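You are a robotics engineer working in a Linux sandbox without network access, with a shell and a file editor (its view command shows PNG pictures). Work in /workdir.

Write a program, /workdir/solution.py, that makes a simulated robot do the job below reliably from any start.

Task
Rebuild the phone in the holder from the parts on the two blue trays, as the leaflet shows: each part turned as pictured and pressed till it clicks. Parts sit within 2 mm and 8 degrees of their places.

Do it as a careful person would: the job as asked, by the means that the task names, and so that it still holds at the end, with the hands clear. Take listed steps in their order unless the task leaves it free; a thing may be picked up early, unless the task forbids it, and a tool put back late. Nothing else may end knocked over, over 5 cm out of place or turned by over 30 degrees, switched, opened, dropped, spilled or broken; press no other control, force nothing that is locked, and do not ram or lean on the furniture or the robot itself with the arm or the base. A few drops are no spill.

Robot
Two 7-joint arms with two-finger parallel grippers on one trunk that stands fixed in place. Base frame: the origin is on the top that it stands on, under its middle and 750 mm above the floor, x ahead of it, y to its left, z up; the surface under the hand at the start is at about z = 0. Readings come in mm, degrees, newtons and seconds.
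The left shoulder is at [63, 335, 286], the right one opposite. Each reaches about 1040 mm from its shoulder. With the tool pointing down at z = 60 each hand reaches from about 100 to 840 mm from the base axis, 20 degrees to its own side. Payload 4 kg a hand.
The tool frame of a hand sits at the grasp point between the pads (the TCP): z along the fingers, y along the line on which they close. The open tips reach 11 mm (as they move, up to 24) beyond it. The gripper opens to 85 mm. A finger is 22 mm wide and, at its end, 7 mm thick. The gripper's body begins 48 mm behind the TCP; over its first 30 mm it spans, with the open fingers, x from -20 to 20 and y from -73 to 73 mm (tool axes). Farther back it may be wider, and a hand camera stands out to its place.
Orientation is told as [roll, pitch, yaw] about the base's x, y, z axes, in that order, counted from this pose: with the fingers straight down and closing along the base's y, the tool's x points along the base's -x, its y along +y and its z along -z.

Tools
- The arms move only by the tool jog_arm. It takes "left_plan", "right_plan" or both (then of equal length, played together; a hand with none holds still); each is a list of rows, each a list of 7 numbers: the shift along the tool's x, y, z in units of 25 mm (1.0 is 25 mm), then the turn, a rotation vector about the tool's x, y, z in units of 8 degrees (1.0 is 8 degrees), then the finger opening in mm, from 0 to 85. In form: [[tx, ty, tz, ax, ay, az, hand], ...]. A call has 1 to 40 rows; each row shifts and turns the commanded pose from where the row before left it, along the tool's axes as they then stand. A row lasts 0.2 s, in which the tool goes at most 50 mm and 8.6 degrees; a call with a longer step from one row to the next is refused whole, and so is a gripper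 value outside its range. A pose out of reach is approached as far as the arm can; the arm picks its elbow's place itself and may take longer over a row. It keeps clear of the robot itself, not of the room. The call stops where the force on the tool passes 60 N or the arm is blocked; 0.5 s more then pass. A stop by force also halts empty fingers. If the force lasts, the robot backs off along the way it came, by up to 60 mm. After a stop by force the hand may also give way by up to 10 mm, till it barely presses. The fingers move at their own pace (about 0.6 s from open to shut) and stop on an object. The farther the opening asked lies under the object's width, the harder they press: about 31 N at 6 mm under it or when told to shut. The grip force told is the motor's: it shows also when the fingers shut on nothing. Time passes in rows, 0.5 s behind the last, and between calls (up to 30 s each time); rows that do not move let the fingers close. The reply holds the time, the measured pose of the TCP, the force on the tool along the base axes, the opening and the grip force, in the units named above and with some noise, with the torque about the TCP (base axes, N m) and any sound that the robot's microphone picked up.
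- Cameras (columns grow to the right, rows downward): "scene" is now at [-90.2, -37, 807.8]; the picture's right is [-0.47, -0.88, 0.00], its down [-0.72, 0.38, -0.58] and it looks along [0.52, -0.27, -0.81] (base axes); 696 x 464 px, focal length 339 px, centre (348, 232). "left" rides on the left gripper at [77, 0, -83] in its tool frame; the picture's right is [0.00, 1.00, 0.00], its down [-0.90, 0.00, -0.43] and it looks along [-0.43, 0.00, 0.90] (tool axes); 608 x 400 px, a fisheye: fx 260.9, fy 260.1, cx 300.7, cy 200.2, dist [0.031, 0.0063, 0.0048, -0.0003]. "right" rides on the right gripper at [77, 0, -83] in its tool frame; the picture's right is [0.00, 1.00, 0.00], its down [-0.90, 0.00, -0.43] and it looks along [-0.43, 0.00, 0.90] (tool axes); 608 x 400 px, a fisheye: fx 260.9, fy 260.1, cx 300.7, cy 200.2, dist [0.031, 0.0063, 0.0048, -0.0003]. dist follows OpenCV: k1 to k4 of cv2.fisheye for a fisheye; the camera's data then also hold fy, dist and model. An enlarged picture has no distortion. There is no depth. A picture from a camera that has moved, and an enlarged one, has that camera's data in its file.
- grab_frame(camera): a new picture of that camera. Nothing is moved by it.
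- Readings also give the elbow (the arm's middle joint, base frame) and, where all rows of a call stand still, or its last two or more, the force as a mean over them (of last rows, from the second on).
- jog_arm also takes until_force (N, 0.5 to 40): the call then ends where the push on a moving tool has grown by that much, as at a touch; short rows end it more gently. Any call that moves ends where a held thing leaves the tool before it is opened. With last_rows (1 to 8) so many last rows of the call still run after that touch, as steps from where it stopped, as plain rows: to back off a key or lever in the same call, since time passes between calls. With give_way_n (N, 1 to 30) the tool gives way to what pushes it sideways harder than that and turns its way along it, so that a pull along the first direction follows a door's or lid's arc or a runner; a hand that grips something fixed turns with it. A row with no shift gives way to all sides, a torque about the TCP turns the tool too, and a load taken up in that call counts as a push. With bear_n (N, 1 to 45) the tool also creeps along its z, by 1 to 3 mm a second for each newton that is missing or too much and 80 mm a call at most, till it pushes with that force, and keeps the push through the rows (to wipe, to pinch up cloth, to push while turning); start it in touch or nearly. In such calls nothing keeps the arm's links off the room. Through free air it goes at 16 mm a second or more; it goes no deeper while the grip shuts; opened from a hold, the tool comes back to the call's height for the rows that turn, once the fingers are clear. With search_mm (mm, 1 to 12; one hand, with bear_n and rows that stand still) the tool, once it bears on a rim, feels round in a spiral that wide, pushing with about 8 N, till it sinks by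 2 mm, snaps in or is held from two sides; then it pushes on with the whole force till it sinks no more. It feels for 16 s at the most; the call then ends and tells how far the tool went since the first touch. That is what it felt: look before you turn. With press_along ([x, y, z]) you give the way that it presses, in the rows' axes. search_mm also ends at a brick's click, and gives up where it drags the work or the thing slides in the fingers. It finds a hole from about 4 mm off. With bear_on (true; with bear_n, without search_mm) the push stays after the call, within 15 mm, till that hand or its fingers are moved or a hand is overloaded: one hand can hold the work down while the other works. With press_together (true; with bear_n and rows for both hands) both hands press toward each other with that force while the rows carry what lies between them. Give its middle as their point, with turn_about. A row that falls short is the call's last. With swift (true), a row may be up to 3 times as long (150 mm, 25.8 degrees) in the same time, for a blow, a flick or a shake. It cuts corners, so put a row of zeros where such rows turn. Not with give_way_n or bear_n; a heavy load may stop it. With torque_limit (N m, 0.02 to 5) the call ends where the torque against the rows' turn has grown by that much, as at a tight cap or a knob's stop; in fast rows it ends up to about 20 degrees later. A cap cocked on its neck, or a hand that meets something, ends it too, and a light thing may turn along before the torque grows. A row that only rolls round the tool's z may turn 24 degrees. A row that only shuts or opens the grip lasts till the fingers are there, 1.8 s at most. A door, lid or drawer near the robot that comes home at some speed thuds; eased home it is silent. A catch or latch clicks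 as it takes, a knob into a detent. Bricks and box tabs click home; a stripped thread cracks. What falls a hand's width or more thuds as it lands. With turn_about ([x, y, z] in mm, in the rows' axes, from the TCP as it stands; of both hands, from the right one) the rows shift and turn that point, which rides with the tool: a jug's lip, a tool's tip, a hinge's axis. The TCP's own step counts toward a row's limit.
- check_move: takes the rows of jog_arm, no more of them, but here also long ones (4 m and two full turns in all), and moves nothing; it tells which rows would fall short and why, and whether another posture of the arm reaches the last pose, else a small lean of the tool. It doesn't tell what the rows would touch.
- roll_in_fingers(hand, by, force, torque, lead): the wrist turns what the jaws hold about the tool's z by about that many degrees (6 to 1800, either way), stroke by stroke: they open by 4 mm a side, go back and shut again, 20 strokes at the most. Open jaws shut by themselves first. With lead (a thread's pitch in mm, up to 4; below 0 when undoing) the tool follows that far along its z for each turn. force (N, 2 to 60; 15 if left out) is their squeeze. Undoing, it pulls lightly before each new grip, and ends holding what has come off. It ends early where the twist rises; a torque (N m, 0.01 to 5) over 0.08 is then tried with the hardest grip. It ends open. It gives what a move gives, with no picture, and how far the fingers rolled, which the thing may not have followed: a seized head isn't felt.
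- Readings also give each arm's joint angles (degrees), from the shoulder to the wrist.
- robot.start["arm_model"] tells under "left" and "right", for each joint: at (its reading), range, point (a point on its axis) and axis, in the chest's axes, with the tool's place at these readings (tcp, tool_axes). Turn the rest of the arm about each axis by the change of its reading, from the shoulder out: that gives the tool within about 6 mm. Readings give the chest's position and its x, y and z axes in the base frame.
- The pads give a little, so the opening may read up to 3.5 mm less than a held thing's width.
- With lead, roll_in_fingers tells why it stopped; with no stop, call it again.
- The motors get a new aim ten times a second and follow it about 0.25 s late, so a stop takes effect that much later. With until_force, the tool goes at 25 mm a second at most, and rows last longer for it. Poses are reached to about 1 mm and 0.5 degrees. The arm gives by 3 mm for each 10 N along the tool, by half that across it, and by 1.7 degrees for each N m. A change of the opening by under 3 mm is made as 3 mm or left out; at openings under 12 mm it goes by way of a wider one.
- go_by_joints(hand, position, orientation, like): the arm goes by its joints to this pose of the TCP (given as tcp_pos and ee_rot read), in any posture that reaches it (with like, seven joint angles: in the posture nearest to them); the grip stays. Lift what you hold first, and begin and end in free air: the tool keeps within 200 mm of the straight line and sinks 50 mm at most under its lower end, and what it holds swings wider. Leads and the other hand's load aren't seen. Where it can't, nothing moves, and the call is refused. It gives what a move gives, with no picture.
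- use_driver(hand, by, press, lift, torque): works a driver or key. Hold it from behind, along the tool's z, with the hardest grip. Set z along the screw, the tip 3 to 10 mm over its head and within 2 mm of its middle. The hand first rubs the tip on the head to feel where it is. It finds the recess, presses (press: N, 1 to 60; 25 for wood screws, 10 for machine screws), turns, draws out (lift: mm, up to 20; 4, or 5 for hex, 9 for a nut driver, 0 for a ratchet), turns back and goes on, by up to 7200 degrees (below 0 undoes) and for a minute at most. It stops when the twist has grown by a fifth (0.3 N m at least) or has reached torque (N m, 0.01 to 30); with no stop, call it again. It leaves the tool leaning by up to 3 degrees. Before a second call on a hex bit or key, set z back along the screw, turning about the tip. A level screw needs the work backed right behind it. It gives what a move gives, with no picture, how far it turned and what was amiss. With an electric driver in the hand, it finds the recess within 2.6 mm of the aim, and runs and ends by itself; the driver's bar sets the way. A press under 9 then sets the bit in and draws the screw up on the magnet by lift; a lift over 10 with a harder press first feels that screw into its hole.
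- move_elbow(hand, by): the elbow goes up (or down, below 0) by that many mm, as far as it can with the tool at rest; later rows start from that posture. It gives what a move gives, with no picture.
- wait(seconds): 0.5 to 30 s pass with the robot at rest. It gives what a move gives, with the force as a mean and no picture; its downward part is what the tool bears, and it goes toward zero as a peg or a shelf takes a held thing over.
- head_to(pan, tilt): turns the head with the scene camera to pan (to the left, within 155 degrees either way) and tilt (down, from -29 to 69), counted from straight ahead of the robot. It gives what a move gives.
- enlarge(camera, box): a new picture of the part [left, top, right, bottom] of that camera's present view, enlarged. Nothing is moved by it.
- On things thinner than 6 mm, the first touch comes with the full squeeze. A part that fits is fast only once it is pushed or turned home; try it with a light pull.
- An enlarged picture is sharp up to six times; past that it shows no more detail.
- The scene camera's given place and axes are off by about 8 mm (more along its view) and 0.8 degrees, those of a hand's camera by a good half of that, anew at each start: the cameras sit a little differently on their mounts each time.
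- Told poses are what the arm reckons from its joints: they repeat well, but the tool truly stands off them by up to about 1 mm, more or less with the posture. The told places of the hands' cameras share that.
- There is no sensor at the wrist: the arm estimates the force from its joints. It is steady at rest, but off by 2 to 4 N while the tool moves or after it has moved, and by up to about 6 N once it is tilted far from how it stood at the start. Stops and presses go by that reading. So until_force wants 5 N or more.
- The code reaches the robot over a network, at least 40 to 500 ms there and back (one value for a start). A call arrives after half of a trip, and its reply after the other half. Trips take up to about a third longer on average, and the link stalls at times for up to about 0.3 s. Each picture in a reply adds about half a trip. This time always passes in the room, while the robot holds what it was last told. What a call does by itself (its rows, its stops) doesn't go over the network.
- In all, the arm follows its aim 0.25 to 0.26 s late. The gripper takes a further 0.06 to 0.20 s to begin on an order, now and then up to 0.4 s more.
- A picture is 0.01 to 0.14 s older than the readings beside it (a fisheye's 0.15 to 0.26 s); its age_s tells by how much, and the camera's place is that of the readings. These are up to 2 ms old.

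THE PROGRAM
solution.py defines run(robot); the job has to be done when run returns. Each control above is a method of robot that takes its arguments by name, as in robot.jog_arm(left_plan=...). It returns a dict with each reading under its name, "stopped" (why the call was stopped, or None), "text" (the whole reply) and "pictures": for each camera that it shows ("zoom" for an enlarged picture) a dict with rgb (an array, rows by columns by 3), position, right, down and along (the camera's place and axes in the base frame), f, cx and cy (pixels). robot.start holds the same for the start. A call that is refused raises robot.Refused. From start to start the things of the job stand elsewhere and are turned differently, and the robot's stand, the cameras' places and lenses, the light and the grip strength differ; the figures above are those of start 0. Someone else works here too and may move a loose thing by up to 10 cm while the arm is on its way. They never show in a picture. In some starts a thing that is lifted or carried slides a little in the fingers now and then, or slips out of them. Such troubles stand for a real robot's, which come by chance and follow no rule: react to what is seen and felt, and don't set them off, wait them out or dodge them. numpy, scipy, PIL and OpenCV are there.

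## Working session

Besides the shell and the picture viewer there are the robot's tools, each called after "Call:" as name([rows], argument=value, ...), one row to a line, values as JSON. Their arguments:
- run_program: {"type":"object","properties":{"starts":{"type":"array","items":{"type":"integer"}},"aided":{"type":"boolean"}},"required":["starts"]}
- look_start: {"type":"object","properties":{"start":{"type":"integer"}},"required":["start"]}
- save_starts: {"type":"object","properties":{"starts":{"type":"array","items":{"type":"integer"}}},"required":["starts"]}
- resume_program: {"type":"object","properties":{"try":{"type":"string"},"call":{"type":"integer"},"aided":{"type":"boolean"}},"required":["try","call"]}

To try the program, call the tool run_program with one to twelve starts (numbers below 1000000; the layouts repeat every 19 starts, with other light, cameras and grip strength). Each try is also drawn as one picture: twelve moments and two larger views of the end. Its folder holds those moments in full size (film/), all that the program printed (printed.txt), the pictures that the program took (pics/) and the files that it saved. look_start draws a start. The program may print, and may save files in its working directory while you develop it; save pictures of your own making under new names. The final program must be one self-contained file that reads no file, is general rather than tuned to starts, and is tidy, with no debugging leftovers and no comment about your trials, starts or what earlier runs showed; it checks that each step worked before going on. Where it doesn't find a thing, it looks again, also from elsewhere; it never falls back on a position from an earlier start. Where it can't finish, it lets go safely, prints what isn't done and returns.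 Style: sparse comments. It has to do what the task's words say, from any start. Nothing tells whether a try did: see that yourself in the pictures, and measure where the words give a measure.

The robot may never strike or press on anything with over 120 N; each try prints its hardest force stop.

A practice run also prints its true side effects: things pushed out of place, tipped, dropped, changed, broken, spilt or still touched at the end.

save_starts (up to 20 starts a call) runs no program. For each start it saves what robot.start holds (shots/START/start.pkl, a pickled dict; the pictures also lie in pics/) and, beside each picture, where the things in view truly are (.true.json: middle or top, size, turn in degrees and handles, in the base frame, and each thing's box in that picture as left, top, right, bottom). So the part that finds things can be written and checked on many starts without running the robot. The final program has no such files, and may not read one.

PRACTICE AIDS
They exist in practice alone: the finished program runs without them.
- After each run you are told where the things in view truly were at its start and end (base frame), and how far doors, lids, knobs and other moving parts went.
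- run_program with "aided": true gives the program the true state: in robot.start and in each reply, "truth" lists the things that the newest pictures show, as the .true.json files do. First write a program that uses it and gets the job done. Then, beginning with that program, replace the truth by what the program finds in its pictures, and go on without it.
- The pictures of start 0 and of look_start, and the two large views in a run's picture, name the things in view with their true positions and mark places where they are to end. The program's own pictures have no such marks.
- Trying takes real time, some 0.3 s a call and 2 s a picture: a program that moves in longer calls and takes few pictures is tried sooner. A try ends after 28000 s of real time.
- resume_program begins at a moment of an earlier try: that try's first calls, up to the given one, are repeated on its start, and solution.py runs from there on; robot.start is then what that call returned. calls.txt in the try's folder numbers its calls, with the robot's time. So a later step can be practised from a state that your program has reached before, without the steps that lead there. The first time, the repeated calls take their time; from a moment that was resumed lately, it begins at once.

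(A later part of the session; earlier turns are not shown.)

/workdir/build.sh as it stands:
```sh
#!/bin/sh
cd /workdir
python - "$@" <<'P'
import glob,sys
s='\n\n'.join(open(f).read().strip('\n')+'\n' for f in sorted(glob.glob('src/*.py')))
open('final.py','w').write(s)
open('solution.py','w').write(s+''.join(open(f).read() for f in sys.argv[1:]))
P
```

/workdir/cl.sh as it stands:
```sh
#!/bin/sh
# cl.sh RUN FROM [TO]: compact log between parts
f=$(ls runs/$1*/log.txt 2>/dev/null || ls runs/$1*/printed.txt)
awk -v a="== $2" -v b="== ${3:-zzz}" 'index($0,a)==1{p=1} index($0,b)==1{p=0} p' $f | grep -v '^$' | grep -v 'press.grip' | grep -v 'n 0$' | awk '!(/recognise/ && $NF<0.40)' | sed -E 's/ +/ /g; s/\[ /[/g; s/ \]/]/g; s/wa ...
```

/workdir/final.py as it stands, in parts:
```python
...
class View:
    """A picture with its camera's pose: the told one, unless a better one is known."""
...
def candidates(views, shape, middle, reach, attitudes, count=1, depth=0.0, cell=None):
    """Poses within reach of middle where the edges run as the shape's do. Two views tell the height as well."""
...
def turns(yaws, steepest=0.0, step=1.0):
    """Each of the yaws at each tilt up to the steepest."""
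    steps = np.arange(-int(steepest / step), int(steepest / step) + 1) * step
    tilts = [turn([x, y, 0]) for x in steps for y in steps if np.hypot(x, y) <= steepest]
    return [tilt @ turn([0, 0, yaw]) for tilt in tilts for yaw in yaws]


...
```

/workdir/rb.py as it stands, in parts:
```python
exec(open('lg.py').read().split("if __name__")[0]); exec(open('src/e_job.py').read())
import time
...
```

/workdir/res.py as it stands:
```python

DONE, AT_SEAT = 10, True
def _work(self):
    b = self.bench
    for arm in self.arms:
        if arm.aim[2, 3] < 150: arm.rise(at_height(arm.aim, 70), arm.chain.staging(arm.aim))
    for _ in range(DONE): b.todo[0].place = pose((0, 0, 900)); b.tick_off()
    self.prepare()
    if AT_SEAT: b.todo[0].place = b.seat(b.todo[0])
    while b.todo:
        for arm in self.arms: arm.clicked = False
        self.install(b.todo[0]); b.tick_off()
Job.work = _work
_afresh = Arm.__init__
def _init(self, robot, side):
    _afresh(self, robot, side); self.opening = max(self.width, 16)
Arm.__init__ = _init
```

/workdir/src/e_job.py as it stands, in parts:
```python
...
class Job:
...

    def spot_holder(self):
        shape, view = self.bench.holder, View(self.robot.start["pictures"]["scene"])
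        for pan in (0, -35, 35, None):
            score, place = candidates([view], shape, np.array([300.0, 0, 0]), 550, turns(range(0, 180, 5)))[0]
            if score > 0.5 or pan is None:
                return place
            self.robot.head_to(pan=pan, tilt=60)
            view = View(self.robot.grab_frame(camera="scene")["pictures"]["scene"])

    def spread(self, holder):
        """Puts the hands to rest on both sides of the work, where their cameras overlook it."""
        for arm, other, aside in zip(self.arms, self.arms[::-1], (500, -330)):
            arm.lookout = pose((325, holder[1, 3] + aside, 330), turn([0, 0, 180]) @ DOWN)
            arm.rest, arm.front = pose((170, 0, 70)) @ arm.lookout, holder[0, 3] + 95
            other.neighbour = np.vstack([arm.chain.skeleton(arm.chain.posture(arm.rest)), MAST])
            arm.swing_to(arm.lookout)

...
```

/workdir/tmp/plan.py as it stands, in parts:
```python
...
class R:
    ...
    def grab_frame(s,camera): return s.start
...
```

Call:
resume_program(try="039_start105", call=339)

```text
start 105: the program crashed; ended at 619 s after 3 calls; force stops 0; side effects: none; picture: runs/040_start105/film.png
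truly, at the start (base frame, mm): rear camera middle [254.0, -113.0, 16.0], turned -96.0 degrees; earpiece middle [248.0, -174.0, 15.0], turned -96.0 degrees; front camera middle [242.0, -234.0, 16.0], turned -96.0 degrees; main board middle [239.0, -518.0, 15.0], turned -89.0 degrees; shield can middle [199.0, -107.0, 14.0], turned -96.0 degrees; charging board middle [191.0, -169.0, 16.0], turned -96.0 degrees; loudspeaker middle [187.0, -228.0, 16.0], turned -96.0 degrees; sim reader middle [143.0, -102.0, 15.0], turned -96.0 degrees; vibration motor middle [137.0, -163.0, 15.0], turned -96.0 degrees; slim battery middle [246.0, -595.0, 16.0], turned -89.0 degrees; flex strip middle [156.0, -597.0, 15.0], turned -89.0 degrees; board cover middle [155.0, -520.0, 15.0], turned -89.0 degrees; port bracket middle [131.0, -223.0, 15.0], turned -96.0 degrees; teal back cover middle [204.0, -677.0, 16.0], turned -89.0 degrees; phone leaflet middle [548.0, -417.0, 133.0], turned -96.0 degrees; thumb nut middle [386.0, -4.0, 14.0], turned -90.0 degrees
truly, at the end (base frame, mm): rear camera middle [351.0, -336.0, 20.0], turned -90.0 degrees; earpiece middle [351.0, -357.0, 19.0], turned -90.0 degrees; front camera middle [351.0, -369.0, 20.0], turned -91.0 degrees; main board middle [326.0, -350.0, 19.0], turned -90.0 degrees; shield can middle [332.0, -340.0, 21.0], turned -92.0 degrees; charging board middle [246.0, -340.0, 20.0], turned -90.0 degrees; loudspeaker middle [248.0, -366.0, 20.0], turned -90.0 degrees; sim reader middle [295.0, -328.0, 19.0], turned -90.0 degrees; vibration motor middle [267.0, -329.0, 19.0], turned -90.0 degrees; slim battery middle [283.0, -357.0, 20.0], turned -89.0 degrees; flex strip middle [283.0, -346.0, 22.0], turned -86.0 degrees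; board cover middle [155.0, -520.0, 15.0], turned -89.0 degrees; port bracket middle [131.0, -223.0, 15.0], turned -96.0 degrees; teal back cover middle [204.0, -677.0, 16.0], turned -89.0 degrees; phone leaflet middle [548.0, -417.0, 133.0], turned -96.0 degrees; small blue kitting tray middle [190.0, -169.0, 8.0], turned -96.0 degrees
times None
Traceback (most recent call last):
  File "solution.py", line 1714, in run
    try: _run(robot)
         ~~~~^^^^^^^
  File "solution.py", line 1616, in run
    job.work()
    ~~~~~~~~^^
  File "solution.py", line 1725, in _work
    self.prepare()
    ~~~~~~~~~~~~^^
  File "solution.py", line 1139, in prepare
    holder = self.spot_holder()
  File "solution.py", line 1152, in spot_holder
    shape, view = self.bench.holder, View(self.robot.start["pictures"]["scene"])
                                          ~~~~~~~~~~~~~~~~~~~~~~~~~~~~^^^^^^^^^
KeyError: 'scene'
```

```bash
cd /workdir; python - <<'E'
p='src/e_job.py'; s=open(p).read()
a=s.index('    def spot_holder'); b=s.index('    def spread')
s=s[:a]+'''    def spot_holder(self):
        finds = []
        for pan in (None, 0, -35, 35):
            if pan is not None:
                self.robot.head_to(pan=pan, tilt=60)
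            view = View(self.robot.grab_frame(camera="scene")["pictures"]["scene"])
            finds += candidates([view], self.bench.holder, np.array([300.0, 0, 0]), 550, turns(range(0, 180, 5)))
            if finds[-1][0] > 0.5:
                break
        return max(finds, key=rank)[1]

'''+s[b:]
open(p,'w').write(s)
E
./build.sh dev.py res.py
```

```text
(no output)
```

Call:
resume_program(try="039_start105", call=339)

```text
start 105: the program ran to its end; ended at 838 s after 110 calls; force stops 0; side effects: none; picture: runs/041_start105/film.png
truly, at the start (base frame, mm): rear camera middle [254.0, -113.0, 16.0], turned -96.0 degrees; earpiece middle [248.0, -174.0, 15.0], turned -96.0 degrees; front camera middle [242.0, -234.0, 16.0], turned -96.0 degrees; main board middle [239.0, -518.0, 15.0], turned -89.0 degrees; shield can middle [199.0, -107.0, 14.0], turned -96.0 degrees; charging board middle [191.0, -169.0, 16.0], turned -96.0 degrees; loudspeaker middle [187.0, -228.0, 16.0], turned -96.0 degrees; sim reader middle [143.0, -102.0, 15.0], turned -96.0 degrees; vibration motor middle [137.0, -163.0, 15.0], turned -96.0 degrees; slim battery middle [246.0, -595.0, 16.0], turned -89.0 degrees; flex strip middle [156.0, -597.0, 15.0], turned -89.0 degrees; board cover middle [155.0, -520.0, 15.0], turned -89.0 degrees; port bracket middle [131.0, -223.0, 15.0], turned -96.0 degrees; teal back cover middle [204.0, -677.0, 16.0], turned -89.0 degrees; phone leaflet middle [548.0, -417.0, 133.0], turned -96.0 degrees; thumb nut middle [386.0, -4.0, 14.0], turned -90.0 degrees
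truly, at the end (base frame, mm): rear camera middle [351.0, -336.0, 20.0], turned -90.0 degrees; main board middle [326.0, -350.0, 19.0], turned -90.0 degrees; shield can middle [332.0, -340.0, 21.0], turned -92.0 degrees; charging board middle [246.0, -340.0, 20.0], turned -90.0 degrees; loudspeaker middle [248.0, -366.0, 20.0], turned -90.0 degrees; sim reader middle [295.0, -328.0, 19.0], turned -90.0 degrees; slim battery middle [283.0, -356.0, 20.0], turned -89.0 degrees; flex strip middle [283.0, -346.0, 21.0], turned -90.0 degrees; board cover middle [326.0, -350.0, 22.0], turned -90.0 degrees; port bracket middle [250.0, -340.0, 22.0], turned -89.0 degrees; teal back cover middle [298.0, -350.0, 22.0], turned -90.0 degrees; press leaflet middle [557.0, 280.0, 133.0], turned -90.0 degrees; yellow buffer middle [386.0, 50.0, 12.0], turned -90.0 degrees; phone leaflet middle [548.0, -417.0, 133.0], turned -96.0 degrees; thumb nut middle [386.0, -4.0, 14.0], turned -90.0 degrees; yellow buffer middle [329.0, 50.0, 12.0], turned -90.0 degrees
The phone is rebuilt.
times [704, 741, 787, 833]
```

```bash
cd /workdir; ./cl.sh 041 flex port; ./build.sh dev.py
```

```text
== flex strip
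 grasp ('left', 0, -29, 0, 0, True, 'flex strip') ov -3.45 [73. 68. -4. 30. 4. 81. -75.] 0.2s
 v5 locate d [0.09 -1.05 1.38 -0.64 -0.07 -0.56] z 19.43 s0.84 n 402
 v5 ph d [-0.1 0.13 0.41 -0.21 0.44 -0.03] z -1.12 s0.56 n 2912
 v5 locate d [-0.01 0.15 0.5 0.66 0.39 -0.02] z 19.93 s0.85 n 402
 v5 locate d [0.2 -0.52 -0.43 -0.65 6.54 0.47] z 18.63 s0.42 n 402
 OFF False [-0. 0.51 0.04] level -1.55
SEARCH
 v6 survey d [-1.39 -1.25 2.36 0.09 -0.13 0.11] z 2.36 s0.91 n 135
 v6 ph d [0. 0. 0.36 -0.15 0.16 -0.02] z -1.16 s0.52 n 8268
 INSPECT [284.56 -345.48] v6 0.70 s0 [284. -346. 19.] t2 | 0.38 s180 [279. -346. 21.] t2 | 0.16 s180 [289. -346. 25.] t29 36.3s
 FOUND s0 [283.63 -345.71 19.12] yaw -85.9 tilt 0.0
698 l press.lower tips [283.86 -346.54 23.06] w 0.0 24.6 STOP 
699 l install.press tips [283.86 -346.54 22.96] w 0.0 24.7 
700 l press.slide tips [283.76 -346.64 22.96] w 0.0 25.0 
703 l press.lower tips [283.36 -346.1 21.96] w 0.0 25.3 STOP ['heard: snap']
```

Call:
run_program(starts=[95,97,101,102,104,106,112,113])

```text
start 95: the program ran to its end; ended at 716 s after 381 calls; force stops 0; side effects: none; picture: runs/042_start95/film.png
truly, at the start (base frame, mm): rear camera middle [366.0, -124.0, 16.0], turned -87.0 degrees; earpiece middle [369.0, -186.0, 15.0], turned -87.0 degrees; front camera middle [373.0, -246.0, 16.0], turned -87.0 degrees; main board middle [246.0, -455.0, 15.0], turned -70.0 degrees; shield can middle [310.0, -127.0, 14.0], turned -87.0 degrees; charging board middle [312.0, -189.0, 16.0], turned -87.0 degrees; loudspeaker middle [317.0, -249.0, 16.0], turned -87.0 degrees; sim reader middle [254.0, -129.0, 15.0], turned -87.0 degrees; vibration motor middle [258.0, -191.0, 15.0], turned -87.0 degrees; slim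 battery middle [278.0, -526.0, 16.0], turned -70.0 degrees; flex strip middle [193.0, -556.0, 15.0], turned -70.0 degrees; board cover middle [167.0, -484.0, 15.0], turned -70.0 degrees; port bracket middle [261.0, -251.0, 15.0], turned -87.0 degrees; teal back cover middle [264.0, -617.0, 16.0], turned -70.0 degrees; thumb nut middle [387.0, -4.0, 14.0], turned -90.0 degrees; thumb nut middle [330.0, -4.0, 14.0], turned -90.0 degrees
truly, at the end (base frame, mm): rear camera middle [351.0, -336.0, 20.0], turned -90.0 degrees; earpiece middle [351.0, -356.0, 19.0], turned -90.0 degrees; front camera middle [351.0, -369.0, 20.0], turned -89.0 degrees; main board middle [327.0, -350.0, 19.0], turned -90.0 degrees; shield can middle [332.0, -340.0, 21.0], turned -90.0 degrees; charging board middle [246.0, -340.0, 20.0], turned -91.0 degrees; loudspeaker middle [248.0, -366.0, 20.0], turned -90.0 degrees; sim reader middle [296.0, -328.0, 19.0], turned -90.0 degrees; vibration motor middle [267.0, -328.0, 19.0], turned -90.0 degrees; slim battery middle [284.0, -356.0, 20.0], turned -90.0 degrees; flex strip middle [283.0, -346.0, 21.0], turned -90.0 degrees; board cover middle [327.0, -350.0, 22.0], turned -90.0 degrees; port bracket middle [251.0, -340.0, 22.0], turned -89.0 degrees; teal back cover middle [298.0, -350.0, 22.0], turned -90.0 degrees; press leaflet middle [557.0, 280.0, 133.0], turned -90.0 degrees; yellow buffer middle [386.0, 50.0, 12.0], turned -90.0 degrees
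The phone is rebuilt.
times [89, 130, 178, 220, 265, 313, 356, 400, 454, 507, 558, 604, 659, 711]

start 97: the program ran to its end; ended at 683 s after 415 calls; force stops 0; side effects: none; picture: runs/042_start97/film.png
truly, at the start (base frame, mm): rear camera middle [297.0, 304.0, 16.0], turned -89.0 degrees; earpiece middle [298.0, 242.0, 15.0], turned -89.0 degrees; front camera middle [299.0, 183.0, 16.0], turned -89.0 degrees; main board middle [327.0, -116.0, 15.0], turned -96.0 degrees; shield can middle [241.0, 304.0, 14.0], turned -89.0 degrees; charging board middle [240.0, 241.0, 16.0], turned -89.0 degrees; loudspeaker middle [243.0, 182.0, 16.0], turned -89.0 degrees; sim reader middle [185.0, 303.0, 15.0], turned -89.0 degrees; vibration motor middle [186.0, 241.0, 15.0], turned -89.0 degrees; slim battery middle [325.0, -193.0, 16.0], turned -96.0 degrees; flex strip middle [236.0, -184.0, 15.0], turned -96.0 degrees; board cover middle [243.0, -108.0, 15.0], turned -96.0 degrees; port bracket middle [187.0, 181.0, 15.0], turned -89.0 degrees; teal back cover middle [274.0, -269.0, 16.0], turned -96.0 degrees; phone leaflet middle [555.0, 114.0, 133.0], turned -93.0 degrees; large blue kitting tray middle [277.0, -191.0, 9.0], turned -96.0 degrees
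truly, at the end (base frame, mm): rear camera middle [351.0, 64.0, 20.0], turned -90.0 degrees; earpiece middle [351.0, 44.0, 19.0], turned -90.0 degrees; front camera middle [351.0, 31.0, 20.0], turned -89.0 degrees; main board middle [326.0, 50.0, 19.0], turned -90.0 degrees; shield can middle [331.0, 60.0, 21.0], turned -90.0 degrees; charging board middle [246.0, 60.0, 20.0], turned -89.0 degrees; loudspeaker middle [248.0, 34.0, 20.0], turned -90.0 degrees; sim reader middle [295.0, 72.0, 19.0], turned -90.0 degrees; vibration motor middle [267.0, 72.0, 19.0], turned -89.0 degrees; slim battery middle [283.0, 44.0, 20.0], turned -90.0 degrees; flex strip middle [283.0, 54.0, 21.0], turned -91.0 degrees; board cover middle [326.0, 50.0, 22.0], turned -90.0 degrees; port bracket middle [250.0, 60.0, 22.0], turned -90.0 degrees; teal back cover middle [298.0, 50.0, 22.0], turned -90.0 degrees; press leaflet middle [556.0, 680.0, 133.0], turned -90.0 degrees; yellow buffer middle [386.0, 450.0, 12.0], turned -90.0 degrees
shield can: the right arm didn't arrive (stopped in row 16 (right hand
The phone is rebuilt.
times [82, 119, 156, 198, 328, 367, 402, 442, 478, 518, 553, 588, 626, 677]

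start 101: the program ran to its end; ended at 618 s after 381 calls; force stops 0; side effects: none; picture: runs/042_start101/film.png
truly, at the start (base frame, mm): rear camera middle [244.0, 213.0, 16.0], turned -65.0 degrees; earpiece middle [270.0, 157.0, 15.0], turned -65.0 degrees; front camera middle [296.0, 103.0, 16.0], turned -65.0 degrees; main board middle [341.0, -180.0, 15.0], turned -95.0 degrees; shield can middle [193.0, 189.0, 14.0], turned -65.0 degrees; charging board middle [218.0, 132.0, 16.0], turned -65.0 degrees; loudspeaker middle [246.0, 79.0, 16.0], turned -65.0 degrees; sim reader middle [143.0, 165.0, 15.0], turned -65.0 degrees; vibration motor middle [169.0, 109.0, 15.0], turned -65.0 degrees; slim battery middle [341.0, -257.0, 16.0], turned -95.0 degrees; flex strip middle [251.0, -250.0, 15.0], turned -95.0 degrees; board cover middle [257.0, -173.0, 15.0], turned -95.0 degrees; port bracket middle [195.0, 55.0, 15.0], turned -65.0 degrees; teal back cover middle [290.0, -334.0, 16.0], turned -95.0 degrees; phone leaflet middle [551.0, -1.0, 133.0], turned -91.0 degrees; thumb nut middle [386.0, 296.0, 14.0], turned -90.0 degrees
truly, at the end (base frame, mm): rear camera middle [351.0, -36.0, 20.0], turned -90.0 degrees; earpiece middle [351.0, -56.0, 19.0], turned -89.0 degrees; front camera middle [351.0, -69.0, 20.0], turned -89.0 degrees; main board middle [327.0, -50.0, 19.0], turned -90.0 degrees; shield can middle [331.0, -40.0, 21.0], turned -90.0 degrees; charging board middle [246.0, -40.0, 20.0], turned -90.0 degrees; loudspeaker middle [248.0, -66.0, 20.0], turned -90.0 degrees; sim reader middle [296.0, -28.0, 19.0], turned -90.0 degrees; vibration motor middle [267.0, -28.0, 19.0], turned -91.0 degrees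; slim battery middle [284.0, -56.0, 20.0], turned -90.0 degrees; flex strip middle [283.0, -46.0, 21.0], turned -90.0 degrees; board cover middle [327.0, -50.0, 22.0], turned -90.0 degrees; port bracket middle [251.0, -40.0, 22.0], turned -89.0 degrees; teal back cover middle [298.0, -50.0, 22.0], turned -90.0 degrees; press leaflet middle [556.0, 580.0, 133.0], turned -90.0 degrees; yellow buffer middle [386.0, 350.0, 12.0], turned -90.0 degrees
front camera: the phone isn't seen where it was; trying again
The phone is rebuilt.
times [76, 137, 181, 221, 256, 297, 330, 378, 413, 451, 499, 532, 571, 612]

start 102: the program ran to its end; ended at 694 s after 373 calls; force stops 0; side effects: none; picture: runs/042_start102/film.png
truly, at the start (base frame, mm): rear camera middle [291.0, 177.0, 16.0], turned -106.0 degrees; earpiece middle [274.0, 118.0, 15.0], turned -106.0 degrees; front camera middle [258.0, 60.0, 16.0], turned -106.0 degrees; main board middle [344.0, -226.0, 15.0], turned -106.0 degrees; shield can middle [237.0, 192.0, 14.0], turned -106.0 degrees; charging board middle [218.0, 133.0, 16.0], turned -106.0 degrees; loudspeaker middle [204.0, 75.0, 16.0], turned -106.0 degrees; sim reader middle [183.0, 207.0, 15.0], turned -106.0 degrees; vibration motor middle [166.0, 148.0, 15.0], turned -106.0 degrees; slim battery middle [328.0, -301.0, 16.0], turned -106.0 degrees; flex strip middle [242.0, -276.0, 15.0], turned -106.0 degrees; board cover middle [264.0, -202.0, 15.0], turned -106.0 degrees; port bracket middle [150.0, 90.0, 15.0], turned -106.0 degrees; teal back cover middle [263.0, -366.0, 16.0], turned -106.0 degrees; phone leaflet middle [573.0, -52.0, 133.0], turned -91.0 degrees; large blue kitting tray middle [281.0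, -290.0, 9.0], turned -106.0 degrees
truly, at the end (base frame, mm): rear camera middle [351.0, -36.0, 20.0], turned -90.0 degrees; earpiece middle [351.0, -56.0, 19.0], turned -90.0 degrees; front camera middle [351.0, -69.0, 20.0], turned -90.0 degrees; main board middle [327.0, -50.0, 19.0], turned -90.0 degrees; shield can middle [331.0, -40.0, 21.0], turned -90.0 degrees; charging board middle [246.0, -40.0, 20.0], turned -89.0 degrees; loudspeaker middle [248.0, -66.0, 20.0], turned -90.0 degrees; sim reader middle [296.0, -28.0, 19.0], turned -90.0 degrees; vibration motor middle [267.0, -28.0, 19.0], turned -89.0 degrees; slim battery middle [284.0, -56.0, 20.0], turned -90.0 degrees; flex strip middle [283.0, -46.0, 21.0], turned -92.0 degrees; board cover middle [327.0, -50.0, 22.0], turned -90.0 degrees; port bracket middle [251.0, -40.0, 22.0], turned -89.0 degrees; teal back cover middle [298.0, -50.0, 22.0], turned -90.0 degrees; press leaflet middle [556.0, 580.0, 133.0], turned -90.0 degrees; yellow buffer middle [386.0, 350.0, 12.0], turned -90.0 degrees
The phone is rebuilt.
times [82, 121, 166, 224, 276, 321, 362, 403, 445, 498, 552, 592, 635, 688]

start 104: the program ran to its end; ended at 1701 s after 583 calls; force stops 0; side effects: none; picture: runs/042_start104/film.png
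truly, at the start (base frame, mm): rear camera middle [243.0, 171.0, 16.0], turned -75.0 degrees; earpiece middle [259.0, 111.0, 15.0], turned -75.0 degrees; front camera middle [274.0, 53.0, 16.0], turned -75.0 degrees; main board middle [304.0, -229.0, 15.0], turned -105.0 degrees; shield can middle [189.0, 157.0, 14.0], turned -75.0 degrees; charging board middle [203.0, 96.0, 16.0], turned -75.0 degrees; loudspeaker middle [220.0, 39.0, 16.0], turned -75.0 degrees; sim reader middle [135.0, 143.0, 15.0], turned -75.0 degrees; vibration motor middle [151.0, 83.0, 15.0], turned -75.0 degrees; slim battery middle [290.0, -305.0, 16.0], turned -105.0 degrees; flex strip middle [203.0, -282.0, 15.0], turned -105.0 degrees; board cover middle [223.0, -207.0, 15.0], turned -105.0 degrees; port bracket middle [166.0, 25.0, 15.0], turned -75.0 degrees; teal back cover middle [227.0, -372.0, 16.0], turned -105.0 degrees; phone leaflet middle [550.0, 42.0, 133.0], turned -98.0 degrees; large blue kitting tray middle [243.0, -295.0, 9.0], turned -105.0 degrees
truly, at the end (base frame, mm): rear camera middle [351.0, -36.0, 20.0], turned -90.0 degrees; earpiece middle [351.0, -56.0, 19.0], turned -91.0 degrees; front camera middle [351.0, -69.0, 20.0], turned -90.0 degrees; main board middle [327.0, -50.0, 19.0], turned -90.0 degrees; shield can middle [331.0, -40.0, 21.0], turned -90.0 degrees; charging board middle [246.0, -40.0, 20.0], turned -91.0 degrees; loudspeaker middle [248.0, -66.0, 20.0], turned -90.0 degrees; sim reader middle [296.0, -28.0, 19.0], turned -90.0 degrees; slim battery middle [284.0, -56.0, 20.0], turned -90.0 degrees; flex strip middle [283.0, -46.0, 21.0], turned -90.0 degrees; board cover middle [327.0, -50.0, 22.0], turned -89.0 degrees; port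 bracket middle [251.0, -40.0, 22.0], turned -91.0 degrees; teal back cover middle [202.0, -463.0, 16.0], turned -105.0 degrees; press leaflet middle [556.0, 580.0, 133.0], turned -90.0 degrees; yellow buffer middle [386.0, 350.0, 12.0], turned -90.0 degrees; thumb nut middle [386.0, 296.0, 14.0], turned -90.0 degrees
flex strip: the left arm didn't arrive (stopped in row 3 (left hand): 
teal back cover: the left arm didn't arrive (it fell short); trying ag
teal back cover: the teal back cover lies where the fingers can't get 
teal back cover: the teal back cover lies where the fingers can't get 
teal back cover: the teal back cover lies where the fingers can't get 
teal back cover: the teal back cover lies where the fingers can't get 
teal back cover: the teal back cover lies where the fingers can't get 
teal back cover: the teal back cover lies where the fingers can't get 
teal back cover: the teal back cover lies where the fingers can't get 
Stopped: the teal back cover isn't to be found. Not fitted: teal back 
times [74, 107, 143, 180, 220, 258, 293, 345, 384, 423, 526, 560, 601]

start 106: the program ran to its end; ended at 594 s after 371 calls; force stops 0; side effects: none; picture: runs/042_start106/film.png
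truly, at the start (base frame, mm): rear camera middle [345.0, 220.0, 16.0], turned -84.0 degrees; earpiece middle [352.0, 158.0, 15.0], turned -84.0 degrees; front camera middle [358.0, 98.0, 16.0], turned -84.0 degrees; main board middle [287.0, -196.0, 15.0], turned -93.0 degrees; shield can middle [289.0, 214.0, 14.0], turned -84.0 degrees; charging board middle [294.0, 152.0, 16.0], turned -84.0 degrees; loudspeaker middle [302.0, 92.0, 16.0], turned -84.0 degrees; sim reader middle [234.0, 208.0, 15.0], turned -84.0 degrees; vibration motor middle [240.0, 146.0, 15.0], turned -84.0 degrees; slim battery middle [289.0, -273.0, 16.0], turned -93.0 degrees; flex strip middle [199.0, -268.0, 15.0], turned -93.0 degrees; board cover middle [203.0, -191.0, 15.0], turned -93.0 degrees; port bracket middle [247.0, 86.0, 15.0], turned -84.0 degrees; teal back cover middle [241.0, -352.0, 16.0], turned -93.0 degrees; phone leaflet middle [548.0, -155.0, 133.0], turned -85.0 degrees; small blue kitting tray middle [294.0, 152.0, 8.0], turned -84.0 degrees
truly, at the end (base frame, mm): rear camera middle [351.0, -36.0, 20.0], turned -90.0 degrees; earpiece middle [351.0, -56.0, 19.0], turned -90.0 degrees; front camera middle [351.0, -69.0, 20.0], turned -90.0 degrees; main board middle [327.0, -50.0, 19.0], turned -90.0 degrees; shield can middle [332.0, -40.0, 21.0], turned -89.0 degrees; charging board middle [246.0, -40.0, 20.0], turned -90.0 degrees; loudspeaker middle [248.0, -66.0, 20.0], turned -90.0 degrees; sim reader middle [296.0, -28.0, 19.0], turned -90.0 degrees; vibration motor middle [267.0, -28.0, 19.0], turned -90.0 degrees; slim battery middle [284.0, -56.0, 20.0], turned -90.0 degrees; flex strip middle [283.0, -46.0, 21.0], turned -90.0 degrees; board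 cover middle [327.0, -50.0, 22.0], turned -90.0 degrees; port bracket middle [251.0, -40.0, 22.0], turned -88.0 degrees; teal back cover middle [298.0, -50.0, 22.0], turned -90.0 degrees; press leaflet middle [556.0, 580.0, 133.0], turned -90.0 degrees; phone leaflet middle [548.0, -155.0, 133.0], turned -85.0 degrees
The phone is rebuilt.
times [76, 110, 147, 193, 230, 264, 300, 348, 385, 424, 471, 504, 546, 588]

start 112: the program ran to its end; ended at 735 s after 384 calls; force stops 0; side effects: none; picture: runs/042_start112/film.png
truly, at the start (base frame, mm): rear camera middle [350.0, 205.0, 16.0], turned -84.0 degrees; earpiece middle [356.0, 143.0, 15.0], turned -84.0 degrees; front camera middle [362.0, 84.0, 16.0], turned -84.0 degrees; main board middle [288.0, -169.0, 15.0], turned -81.0 degrees; shield can middle [294.0, 199.0, 14.0], turned -84.0 degrees; charging board middle [299.0, 137.0, 16.0], turned -84.0 degrees; loudspeaker middle [307.0, 78.0, 16.0], turned -84.0 degrees; sim reader middle [238.0, 193.0, 15.0], turned -84.0 degrees; vibration motor middle [245.0, 131.0, 15.0], turned -84.0 degrees; slim battery middle [305.0, -244.0, 16.0], turned -81.0 degrees; flex strip middle [216.0, -258.0, 15.0], turned -81.0 degrees; board cover middle [205.0, -182.0, 15.0], turned -81.0 degrees; port bracket middle [251.0, 72.0, 15.0], turned -84.0 degrees; teal back cover middle [274.0, -331.0, 16.0], turned -81.0 degrees; phone leaflet middle [560.0, -121.0, 133.0], turned -79.0 degrees; thumb nut middle [386.0, 296.0, 14.0], turned -90.0 degrees
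truly, at the end (base frame, mm): rear camera middle [351.0, -36.0, 20.0], turned -90.0 degrees; earpiece middle [351.0, -56.0, 19.0], turned -90.0 degrees; front camera middle [351.0, -69.0, 20.0], turned -90.0 degrees; main board middle [327.0, -50.0, 19.0], turned -90.0 degrees; shield can middle [332.0, -40.0, 21.0], turned -90.0 degrees; charging board middle [246.0, -40.0, 20.0], turned -91.0 degrees; loudspeaker middle [248.0, -66.0, 20.0], turned -90.0 degrees; sim reader middle [296.0, -28.0, 19.0], turned -91.0 degrees; vibration motor middle [267.0, -28.0, 19.0], turned -90.0 degrees; slim battery middle [284.0, -56.0, 20.0], turned -90.0 degrees; flex strip middle [283.0, -46.0, 21.0], turned -90.0 degrees; board cover middle [327.0, -50.0, 22.0], turned -90.0 degrees; port bracket middle [251.0, -40.0, 22.0], turned -90.0 degrees; teal back cover middle [298.0, -50.0, 22.0], turned -90.0 degrees; press leaflet middle [556.0, 580.0, 133.0], turned -90.0 degrees; phone leaflet middle [560.0, -121.0, 133.0], turned -79.0 degrees
The phone is rebuilt.
times [86, 129, 177, 226, 268, 311, 358, 414, 467, 518, 576, 622, 674, 728]

start 113: the program ran to its end; ended at 702 s after 415 calls; force stops 0; side effects: none; picture: runs/042_start113/film.png
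truly, at the start (base frame, mm): rear camera middle [260.0, 121.0, 16.0], turned -82.0 degrees; earpiece middle [268.0, 60.0, 15.0], turned -82.0 degrees; front camera middle [276.0, 0.0, 16.0], turned -82.0 degrees; main board middle [357.0, -239.0, 15.0], turned -86.0 degrees; shield can middle [204.0, 114.0, 14.0], turned -82.0 degrees; charging board middle [211.0, 52.0, 16.0], turned -82.0 degrees; loudspeaker middle [221.0, -7.0, 16.0], turned -82.0 degrees; sim reader middle [149.0, 106.0, 15.0], turned -82.0 degrees; vibration motor middle [157.0, 45.0, 15.0], turned -82.0 degrees; slim battery middle [368.0, -316.0, 16.0], turned -86.0 degrees; flex strip middle [278.0, -321.0, 15.0], turned -86.0 degrees; board cover middle [273.0, -245.0, 15.0], turned -86.0 degrees; port bracket middle [165.0, -15.0, 15.0], turned -82.0 degrees; teal back cover middle [329.0, -399.0, 16.0], turned -86.0 degrees; large blue kitting tray middle [320.0, -322.0, 9.0], turned -86.0 degrees; phone leaflet middle [576.0, -142.0, 133.0], turned -97.0 degrees
truly, at the end (base frame, mm): rear camera middle [351.0, -86.0, 20.0], turned -90.0 degrees; earpiece middle [351.0, -106.0, 19.0], turned -89.0 degrees; front camera middle [351.0, -119.0, 20.0], turned -90.0 degrees; main board middle [327.0, -100.0, 19.0], turned -90.0 degrees; shield can middle [332.0, -90.0, 21.0], turned -89.0 degrees; charging board middle [246.0, -90.0, 20.0], turned -89.0 degrees; loudspeaker middle [248.0, -116.0, 20.0], turned -90.0 degrees; sim reader middle [296.0, -78.0, 19.0], turned -90.0 degrees; vibration motor middle [267.0, -78.0, 19.0], turned -91.0 degrees; slim battery middle [284.0, -106.0, 20.0], turned -90.0 degrees; flex strip middle [283.0, -96.0, 21.0], turned -90.0 degrees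; board cover middle [327.0, -100.0, 22.0], turned -90.0 degrees; port bracket middle [251.0, -90.0, 22.0], turned -90.0 degrees; teal back cover middle [298.0, -100.0, 22.0], turned -90.0 degrees; press leaflet middle [556.0, 530.0, 133.0], turned -90.0 degrees; yellow buffer middle [386.0, 300.0, 12.0], turned -90.0 degrees
teal back cover: the right arm didn't arrive (stopped in row 13 (right
The phone is rebuilt.
times [78, 113, 149, 191, 230, 266, 302, 351, 394, 441, 487, 529, 580, 697]
```

```bash
cd /workdir; ./cl.sh 042_start104 flex | cut -c1-170 | head -120
```

```text
== flex strip
 grasp ('left', 0, 29, 0, 0, True, 'flex strip') ov 1.00 [73. 58. -4. 56. 4. 67. -62.] 0.4s
 v55 locate d [-0.65 -0.42 0.05 0.63 0.03 0.11] z 13.05 s0.81 n 402
442 l take.lower tips [233.56 -290.09 4.24] w 18.9 0.1 STOP 
 v56 take d [-0.23 -1.99 0.13 0.47 0.01 -0.14] z 11.98 s0.80 n 402
448 l take.grip tips [231.36 -289.59 12.2] w 12.1 14.9 
450 l lay.go tips [231.26 -288.79 30.52] w 8.1 0.1 STOP ['stopped in row 3 (left hand): the held thing left the tool']
flex strip: the left arm didn't arrive (stopped in row 3 (left hand): the held thing left the tool); trying again
451 l let_go.grip tips [231.16 -288.79 30.51] w 13.3 0.0 
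 not located [203.35 -281.26 30.14] yaw -104.8 tilt 0.0
SEARCH
 v57 survey d [1.01 -0.76 -0.81 -0.33 -0.17 -0.08] z -0.81 s0.68 n 1097
 INSPECT [203.35 -281.26] v57 0.88 s0 [203. -282. 12.] t1 | 0.36 s180 [208. -283. 16.] t1 | 0.27 s180 [197. -280. 16.] t1 36.0s
 FOUND s0 [203.05 -281.72 13.] yaw -104.7 tilt 0.0
496 l take.lower tips [231.57 -289.35 4.34] w 18.9 0.0 STOP 
 v59 take d [-0.31 0.1 0.19 -0.6 -0.02 -0.19] z 12.13 s0.90 n 402
500 l take.grip tips [231.36 -288.69 12.2] w 12.1 19.8 
 v60 lay d [-0.12 0.34 -0.08 0.03 4.44 0.01] z 31.02 s0.83 n 332
 v60 ph d [0. -0.13 0.31 -0.26 0.04 0.01] z -0.78 s0.61 n 2470
 v61 lay d [-0.12 0.32 0. -0.04 4.02 -0.03] z 25.50 s0.83 n 332
 v61 ph d [-0.01 -0.09 0.12 -0.22 0.06 0.01] z -0.98 s0.59 n 2394
511 l lay.lower tips [311.69 -46.24 21.8] w 12.1 19.7 STOP 
513 l lay.grip tips [311.58 -46.24 21.86] w 16.4 0.0 
 v62 locate d [-0.18 -0.02 -0.04 0.81 -0. 1.28] z 19.45 s0.84 n 402
 v62 ph d [-0.04 -0.12 0.31 -0.22 0.13 0.03] z -0.78 s0.63 n 3037
 v62 locate d [0.01 -0.17 0.57 -0.9 -0.11 0.01] z 20.02 s0.85 n 402
 v62 locate d [-0.91 0.35 -0.2 -0.38 6.64 -0.52] z 19.30 s0.38 n 402
 OFF True [0.22 0.21 -3.76] level -1.11
521 l press.lower tips [282.56 -46.7 23.46] w 0.0 23.8 STOP 
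522 l install.press tips [282.66 -46.8 23.36] w 0.0 23.2 
523 l press.slide tips [282.76 -46.8 23.36] w 0.0 23.9 
525 l press.lower tips [282.66 -46.3 22.06] w 0.0 23.7 STOP ['heard: snap']
== port bracket
 grasp ('left', 0, 0, 0, 0, True, 'port bracket') ov 1.20 [44. 30. -36. 126. 32. 33. 61.] 0.2s
 v63 locate d [-0.28 -0.14 0.08 0.23 -0.14 -0.21] z 13.08 s0.88 n 220
534 l take.lower tips [165.18 24.38 4.68] w 36.9 0.1 STOP 
 v64 take d [0.13 0.69 -0.03 0.55 0.05 0.13] z 12.25 s0.92 n 220
538 l take.grip tips [165.74 24.01 13.9] w 30.1 19.4 
 v65 lay d [0.11 0.03 0.64 1.49 -2.08 1.06] z 32.52 s0.80 n 178
 v65 ph d [0.08 -0.48 0.48 -0.41 -0.2 0.01] z -0.50 s0.60 n 2840
 v66 lay d [0.14 0.07 0.61 1.27 -2.28 0.92] z 26.19 s0.76 n 179
 v66 ph d [0.04 -0.47 0.32 -0.49 -0.07 0.02] z -0.66 s0.60 n 2537
548 l lay.lower tips [249.8 -39.76 22.1] w 30.1 19.3 STOP 
550 l lay.grip tips [249.8 -39.76 22.4] w 34.4 0.0 
 v67 locate d [-0.33 1.18 1.63 0.02 -0.03 -0.75] z 21.25 s0.89 n 220
 v67 ph d [-0.05 -0.14 0.29 -0.03 0.11 0.01] z -0.68 s0.59 n 2187
 v67 locate d [-0.01 -0.08 0.13 -0.16 0.17 0.08] z 21.38 s0.89 n 220
 v67 locate d [0.27 -0.12 1.51 0.06 0.28 -0.73] z 21.13 s0.89 n 220
 OFF True [0.29 0.49 -0.77] level -0.98
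559 l press.lower tips [250.06 -39.76 23.56] w 0.0 23.8 STOP ['heard: snap']
== board cover
 grasp ('left', 0, 0, 0, 0, True, 'board cover') ov 1.20 [52. 55. -42. 78. 38. 62. 95.] 0.2s
 v68 locate d [-0.81 0.24 -0.61 0.25 0.02 0.06] z 12.39 s0.85 n 712
568 l take.lower tips [222.57 -207.19 4.39] w 58.3 0.3 STOP 
 v69 take d [-0.23 0.13 0.05 -0.28 -0.02 0.01] z 11.99 s0.88 n 712
574 l take.grip tips [223. -206.86 13.81] w 51.1 19.5 
 v70 lay d [-0.19 -0.05 1.37 -0.2 1.91 -0.09] z 34.31 s0.82 n 609
 v70 ph d [-0. -0.05 0.18 -0.31 0.11 0.06] z -0.82 s0.63 n 1287
 v71 lay d [-0.2 -0.06 1.37 -0.29 1.87 -0.14] z 26.31 s0.87 n 609
 v71 ph d [0.02 0.03 0.12 -0.24 -0.06 0.03] z -0.88 s0.63 n 1530
585 l lay.lower tips [326.64 -49.97 20.91] w 51.1 19.3 STOP 
586 l lay.grip tips [326.64 -50.17 20.88] w 55.5 0.1 
 v72 locate d [-0.47 0.49 0.7 -0.07 -0.2 0.38] z 20.30 s0.78 n 712
 v72 ph d [0. 0.02 0.06 -0.16 0.03 0.02] z -0.94 s0.64 n 2104
 v72 locate d [-0. 0. 0. 0.01 0.07 0.03] z 20.30 s0.78 n 712
 v72 locate d [0.29 -0.05 0.69 0.09 0.27 0.38] z 20.29 s0.78 n 712
 OFF True [0.3 0.19 0.38] level -1.0
596 l press.lower tips [326.46 -50.3 24.86] w 0.0 24.2 STOP 
600 l press.lower tips [326.6 -50.3 23.46] w 0.0 24.1 STOP ['heard: snap']
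== teal back cover
 grasp False [30. 46. -40. 100. 38. 48. 92.] 9.4s
 not located [226.54 -371.56 13.] yaw -104.9 tilt 0.0
 v73 find_trays at [206.31 95.53 -0.22] yaw -75.1 tilt 0.4 s0.93
 v74 find_trays at [244.33 -296.22 -0.05] yaw -104.9 tilt 0.4 s0.86
 not located [228.11 -372.62 13.] yaw -104.9 tilt 0.0
SEARCH
teal back cover: the left arm didn't arrive (it fell short); trying again
640 l let_go.grip tips [193.28 -335.77 65.41] w 85.2 0.1 
 not located [228.11 -372.62 13.] yaw -104.9 tilt 0.0
 v76 find_trays at [205.34 96.22 -0.52] yaw -75.1 tilt 0.3 s0.92
 v77 find_trays at [244.59 -296.02 0.17] yaw -104.9 tilt 0.4 s0.86
 not located [228.38 -372.43 13.] yaw -104.9 tilt 0.0
SEARCH
 v78 survey d [0.55 -1.44 -0.55 0.12 -0.1 0.02] z -0.55 s0.56 n 1199
 INSPECT [228.38 -372.43] v78 0.73 s0 [227. -373. 12.] t0 | 0.24 s180 [227. -372. 9.] t4 | 0.05 s0 [217. -368. 24.] t5 23.3s
 FOUND s0 [227.14 -372.5 13.] yaw -104.7 tilt 0.0
720 l free.lower tips [238. -333.17 6.23] w 0.0 24.4 STOP 
725 l free.slide tips [213.71 -424.63 6.02] w 0.0 24.3 
 FREED to [210.47 -434.71 13.] yaw -104.7 tilt 0.0 [('push', -2)]
 not located [210.47 -434.71 13.] yaw -104.7 tilt 0.0
SEARCH
 v80 survey d [-0.94 1.67 -0.59 -0.05 -0.14 -0.48] z -0.59 s0.30 n 705
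 INSPECT [210.47 -434.71] v80 0.50 s0 [202. -464. 13.] t2 | 0.25 s180 [202. -464. 11.] t1 | -0.05 s180 [175. -460. 7.] t0 24.5s
 FOUND s0 [202.13 -464.37 12.59] yaw -105.2 tilt 0.0
teal back cover: the teal back cover lies where the fingers can't get at it; trying again
763 l let_go.grip tips [199.91 -374.1 56.7] w 85.2 0.1 
 not located [202.13 -464.37 12.59] yaw -105.2 tilt 0.0
SEARCH
 v82 survey d [-0.91 1.5 -0.33 0.07 -0.12 -0.37] z -0.33 s0.29 n 509
 INSPECT [202.13 -464.37] v82 0.61 s0 [202. -464. 12.] t1 | 0.16 s180 [201. -469. 9.] t3 | 0.14 s0 [227. -478. 4.] t6 22.7s
 FOUND s0 [202.29 -464.18 11.62] yaw -105.2 tilt 0.0
teal back cover: the teal back cover lies where the fingers can't get at it; trying again
799 l let_go.grip tips [191.51 -403.3 56.9] w 85.2 0.1 
 not located [202.29 -464.18 11.62] yaw -105.2 tilt 0.0
SEARCH
 v84 survey d [-1.28 1.54 -0.89 0.09 -0.07 -0.44] z -0.89 s0.29 n 508
 INSPECT [202.29 -464.18] v84 0.60 s0 [202. -464. 11.] t1 | 0.13 s0 [226. -478. 2.] t7 | 0.12 s0 [174. -462. 8.] t2 21.0s
 FOUND s0 [202.09 -463.8 10.89] yaw -105.5 tilt 0.0
teal back cover: the teal back cover lies where the fingers can't get at it; trying again
835 l let_go.grip tips [191.49 -403.05 57.02] w 85.2 0.1 
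 not located [202.09 -463.8 10.89] yaw -105.5 tilt 0.0
SEARCH
 v86 survey d [-0.96 1.55 -0.37 0.03 -0.1 -0.49] z -0.37 s0.28 n 512
 INSPECT [202.09 -463.8] v86 0.51 s0 [202. -464. 12.] t1 | 0.18 s180 [201. -468. 10.] t6 | 0.17 s0 [226. -477. 4.] t9 22.4s
 FOUND s0 [202.12 -464.08 11.71] yaw -105.2 tilt 0.0
teal back cover: the teal back cover lies where the fingers can't get at it; trying again
870 l let_go.grip tips [190.91 -402.7 56.5] w 85.2 0.0 
 not located [202.12 -464.08 11.71] yaw -105.2 tilt 0.0
SEARCH
 v88 survey d [-1.12 1.9 -0.53 -0.02 -0.02 -0.7] z -0.53 s0.28 n 504
```

View /workdir/runs/042_start104/film.png

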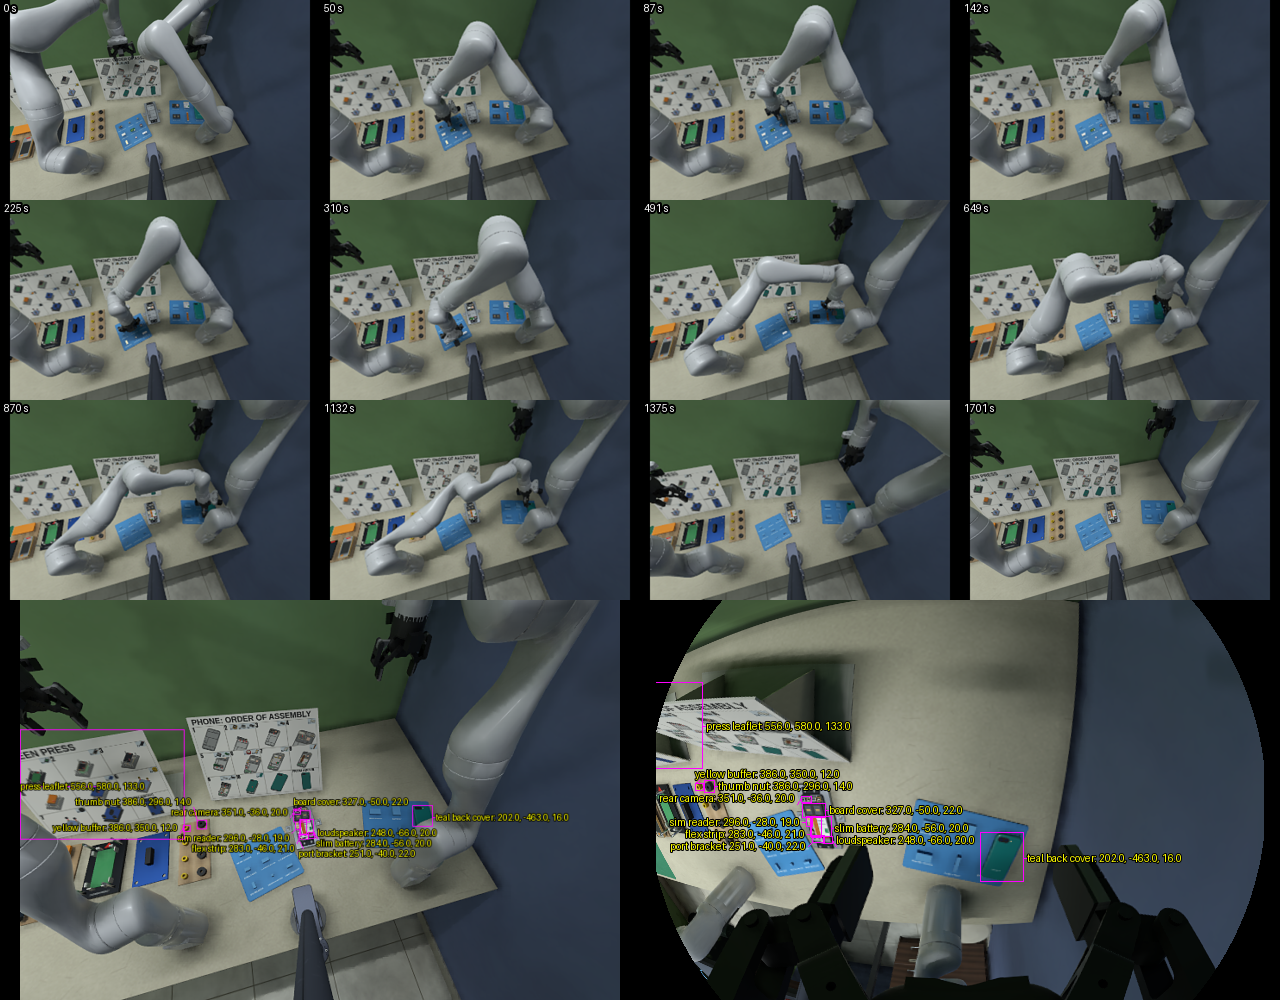

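```bash
cd /workdir; cat tmp/plan.py; head -5 runs/042_start104/log.txt | cut -c1-400; ls shots | head -40
```

```text
import pickle,json,sys,time
exec(open('final.py').read()); np.set_printoptions(precision=0,suppress=True,linewidth=200)
H=pickle.load(open('tmp/holders.pkl','rb'))
def truth(k):
    T={}
    for c in ('scene','left','right'):
        for t in json.load(open(f'shots/{k%19}/pics/000_{c}.true.json'))['things']: T[t['name']]=t
    return T
def seg(p,q):
    return np.linspace(p,q,12)
def body(arm,q):
    T,P,_=arm.chain.forward(q); return np.vstack([seg(P[1]*[1,1,0],P[1]),seg(P[1],P[3]),seg(P[3],P[5]),seg(P[5],apply(T,[0,0,-40])),apply(T,[[60,0,-90],[0,40,-50],[0,-40,-50]])])
class R:
    class Refused(Exception): pass
    def __init__(s,k): s.start=pickle.load(open(f'shots/{k}/start.pkl','rb')); s.q={a:np.array(s.start[f'{a}_joint angles']) for a in ('left','right')}; s.swings=0; s.gap=1e9; s.mast=1e9; s.ey=1e9
    def grab_frame(s,camera): return s.start
    def rep(s):
        r={'stopped':None,'text':''}
        for a in s.job.arms:
            T=a.chain.forward(s.q[a.side])[0]; r.update({f'{a.side}_tcp_pos':T[:3,3],f'{a.side}_ee_rot':Rotation.from_matrix(T[:3,:3]@DOWN).as_euler('xyz',degrees=True),f'{a.side}_joint angles':s.q[a.side],f'{a.side}_gripper_width':a.opening})
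        return r
    def check(s):
        A,B=(body(a,s.q[a.side]) for a in s.job.arms); s.gap=min(s.gap,np.linalg.norm(A[:,None]-B,axis=2).min()); s.mast=min(s.mast,np.hypot(*np.vstack([A,B])[:,:2].T).min()); s.ey=min(s.ey,B[12:,1].min())
    def go_by_joints(s,hand,position,orientation,like):
        q0=s.q[hand]; s.swings+=1
        for t in np.linspace(0,1,8):
            s.q[hand]=q0+t*(np.array(like)-q0)
            if s.swings>2: s.check()
        return s.rep()
    def jog_arm(s,**kw):
        a=[a for a in s.job.arms if a.side+'_plan' in kw][0]; T=a.sent
        for row in kw[a.side+'_plan']:
            T=nudged(T,np.array(row[:6])*np.repeat([25,8],3)); q=a.chain.follow(s.q[a.side],T,rounds=6)
            if q is None or (q<a.chain.limits[0]).any() or (q>a.chain.limits[1]).any(): print('LIMIT',q,T[:3,3]); raise Trouble('limit')
            s.q[a.side]=q; s.check()
        return s.rep()

def setup(k):
    r=R(k); b=Bench(); j=r.job=Job(r,b); T=truth(k); b.phone=pose((297,round((H[k][1,3])/50)*50+1,0),yaw=-90) if k!=16 else pose((247,-299,0),yaw=-90)
    j.spread(b.phone)
    for tray in b.trays:
        A=np.array([p.home[1:] for p in tray.parts],float); B=np.array([T[p.name]['centre'][:2] for p in tray.parts],float)
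        yaw=np.median([T[p.name]['yaw'] for p in tray.parts if p.period==360]); Rr=turn([0,0,yaw])[:2,:2]
        tray.move(pose((*(B-A@Rr.T).mean(0),0),yaw=yaw))
    return r,j,b
if __name__=='__main__':
  for k in map(int,sys.argv[1:] or range(19)):
    r,j,b=setup(k); out=[]; t0=time.time()
    while b.todo:
        p=b.todo[0]; n=r.swings
        try:
            if not j.plan_fetch(p): raise Trouble('no fetch')
            g=j.grasp; g.arm=j.arm; g.arm.go(g.on(p.place),g.on(at_height(p.place,CARRY)),g.on(at_height(b.seat(p),CARRY)),g.on(b.seat(p)),g.on(raised(b.seat(p),15))); p.place=b.seat(p); m=r.swings; j.plan_press(p); g2=j.grasp; g2.arm=j.arm
            out.append(f"{g.arm.side[0]}{round(yaw_of(g.tips))}{'/%d'%g.lean if g.lean else ''}{'*'*(m-n)}"+('' if g2.arm is g.arm and np.allclose(g2.tips,g.tips) else f'>{g2.arm.side[0]}{g2.lean}')+'+'*(r.swings-m))
        except Trouble as e: out.append('FAIL:'+p.name+str(e)[-12:])
        b.tick_off()
    print(k,b.phone[:2,3],' '.join(out),f'gap {r.gap:.0f} mast {r.mast:.0f} wall {r.ey-b.phone[1,3]+545:.0f} t {time.time()-t0:.0f}',flush=True)
21 l calibrate.grip tips [325.8  457.62 319.27] F [ 0.7 -0.1 -0.3] w 85.2 0.0  
27 r calibrate.grip tips [ 325.   -372.16  318.87] F [-0.3 -0.5  0.1] w 85.2 0.0  
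   v2 find_phone at [298.99 -51.39  -1.26] yaw 90.0 tilt 0.7 share 0.51
   v2 find_phone at [299.   -50.32  -1.76] yaw -90.0 tilt 0.2 share 0.77
   v3 find_trays at [205.57  96.44  -0.83] yaw -75.3 tilt 0.4 share 0.68
0
1
10
11
12
13
14
15
16
17
18
2
3
4
5
6
7
8
9
```

Call:
save_starts(starts=[104])

```text
shots/104: start.pkl, pics/000_scene.true.json, pics/000_right.true.json, pics/000_left.true.json
```

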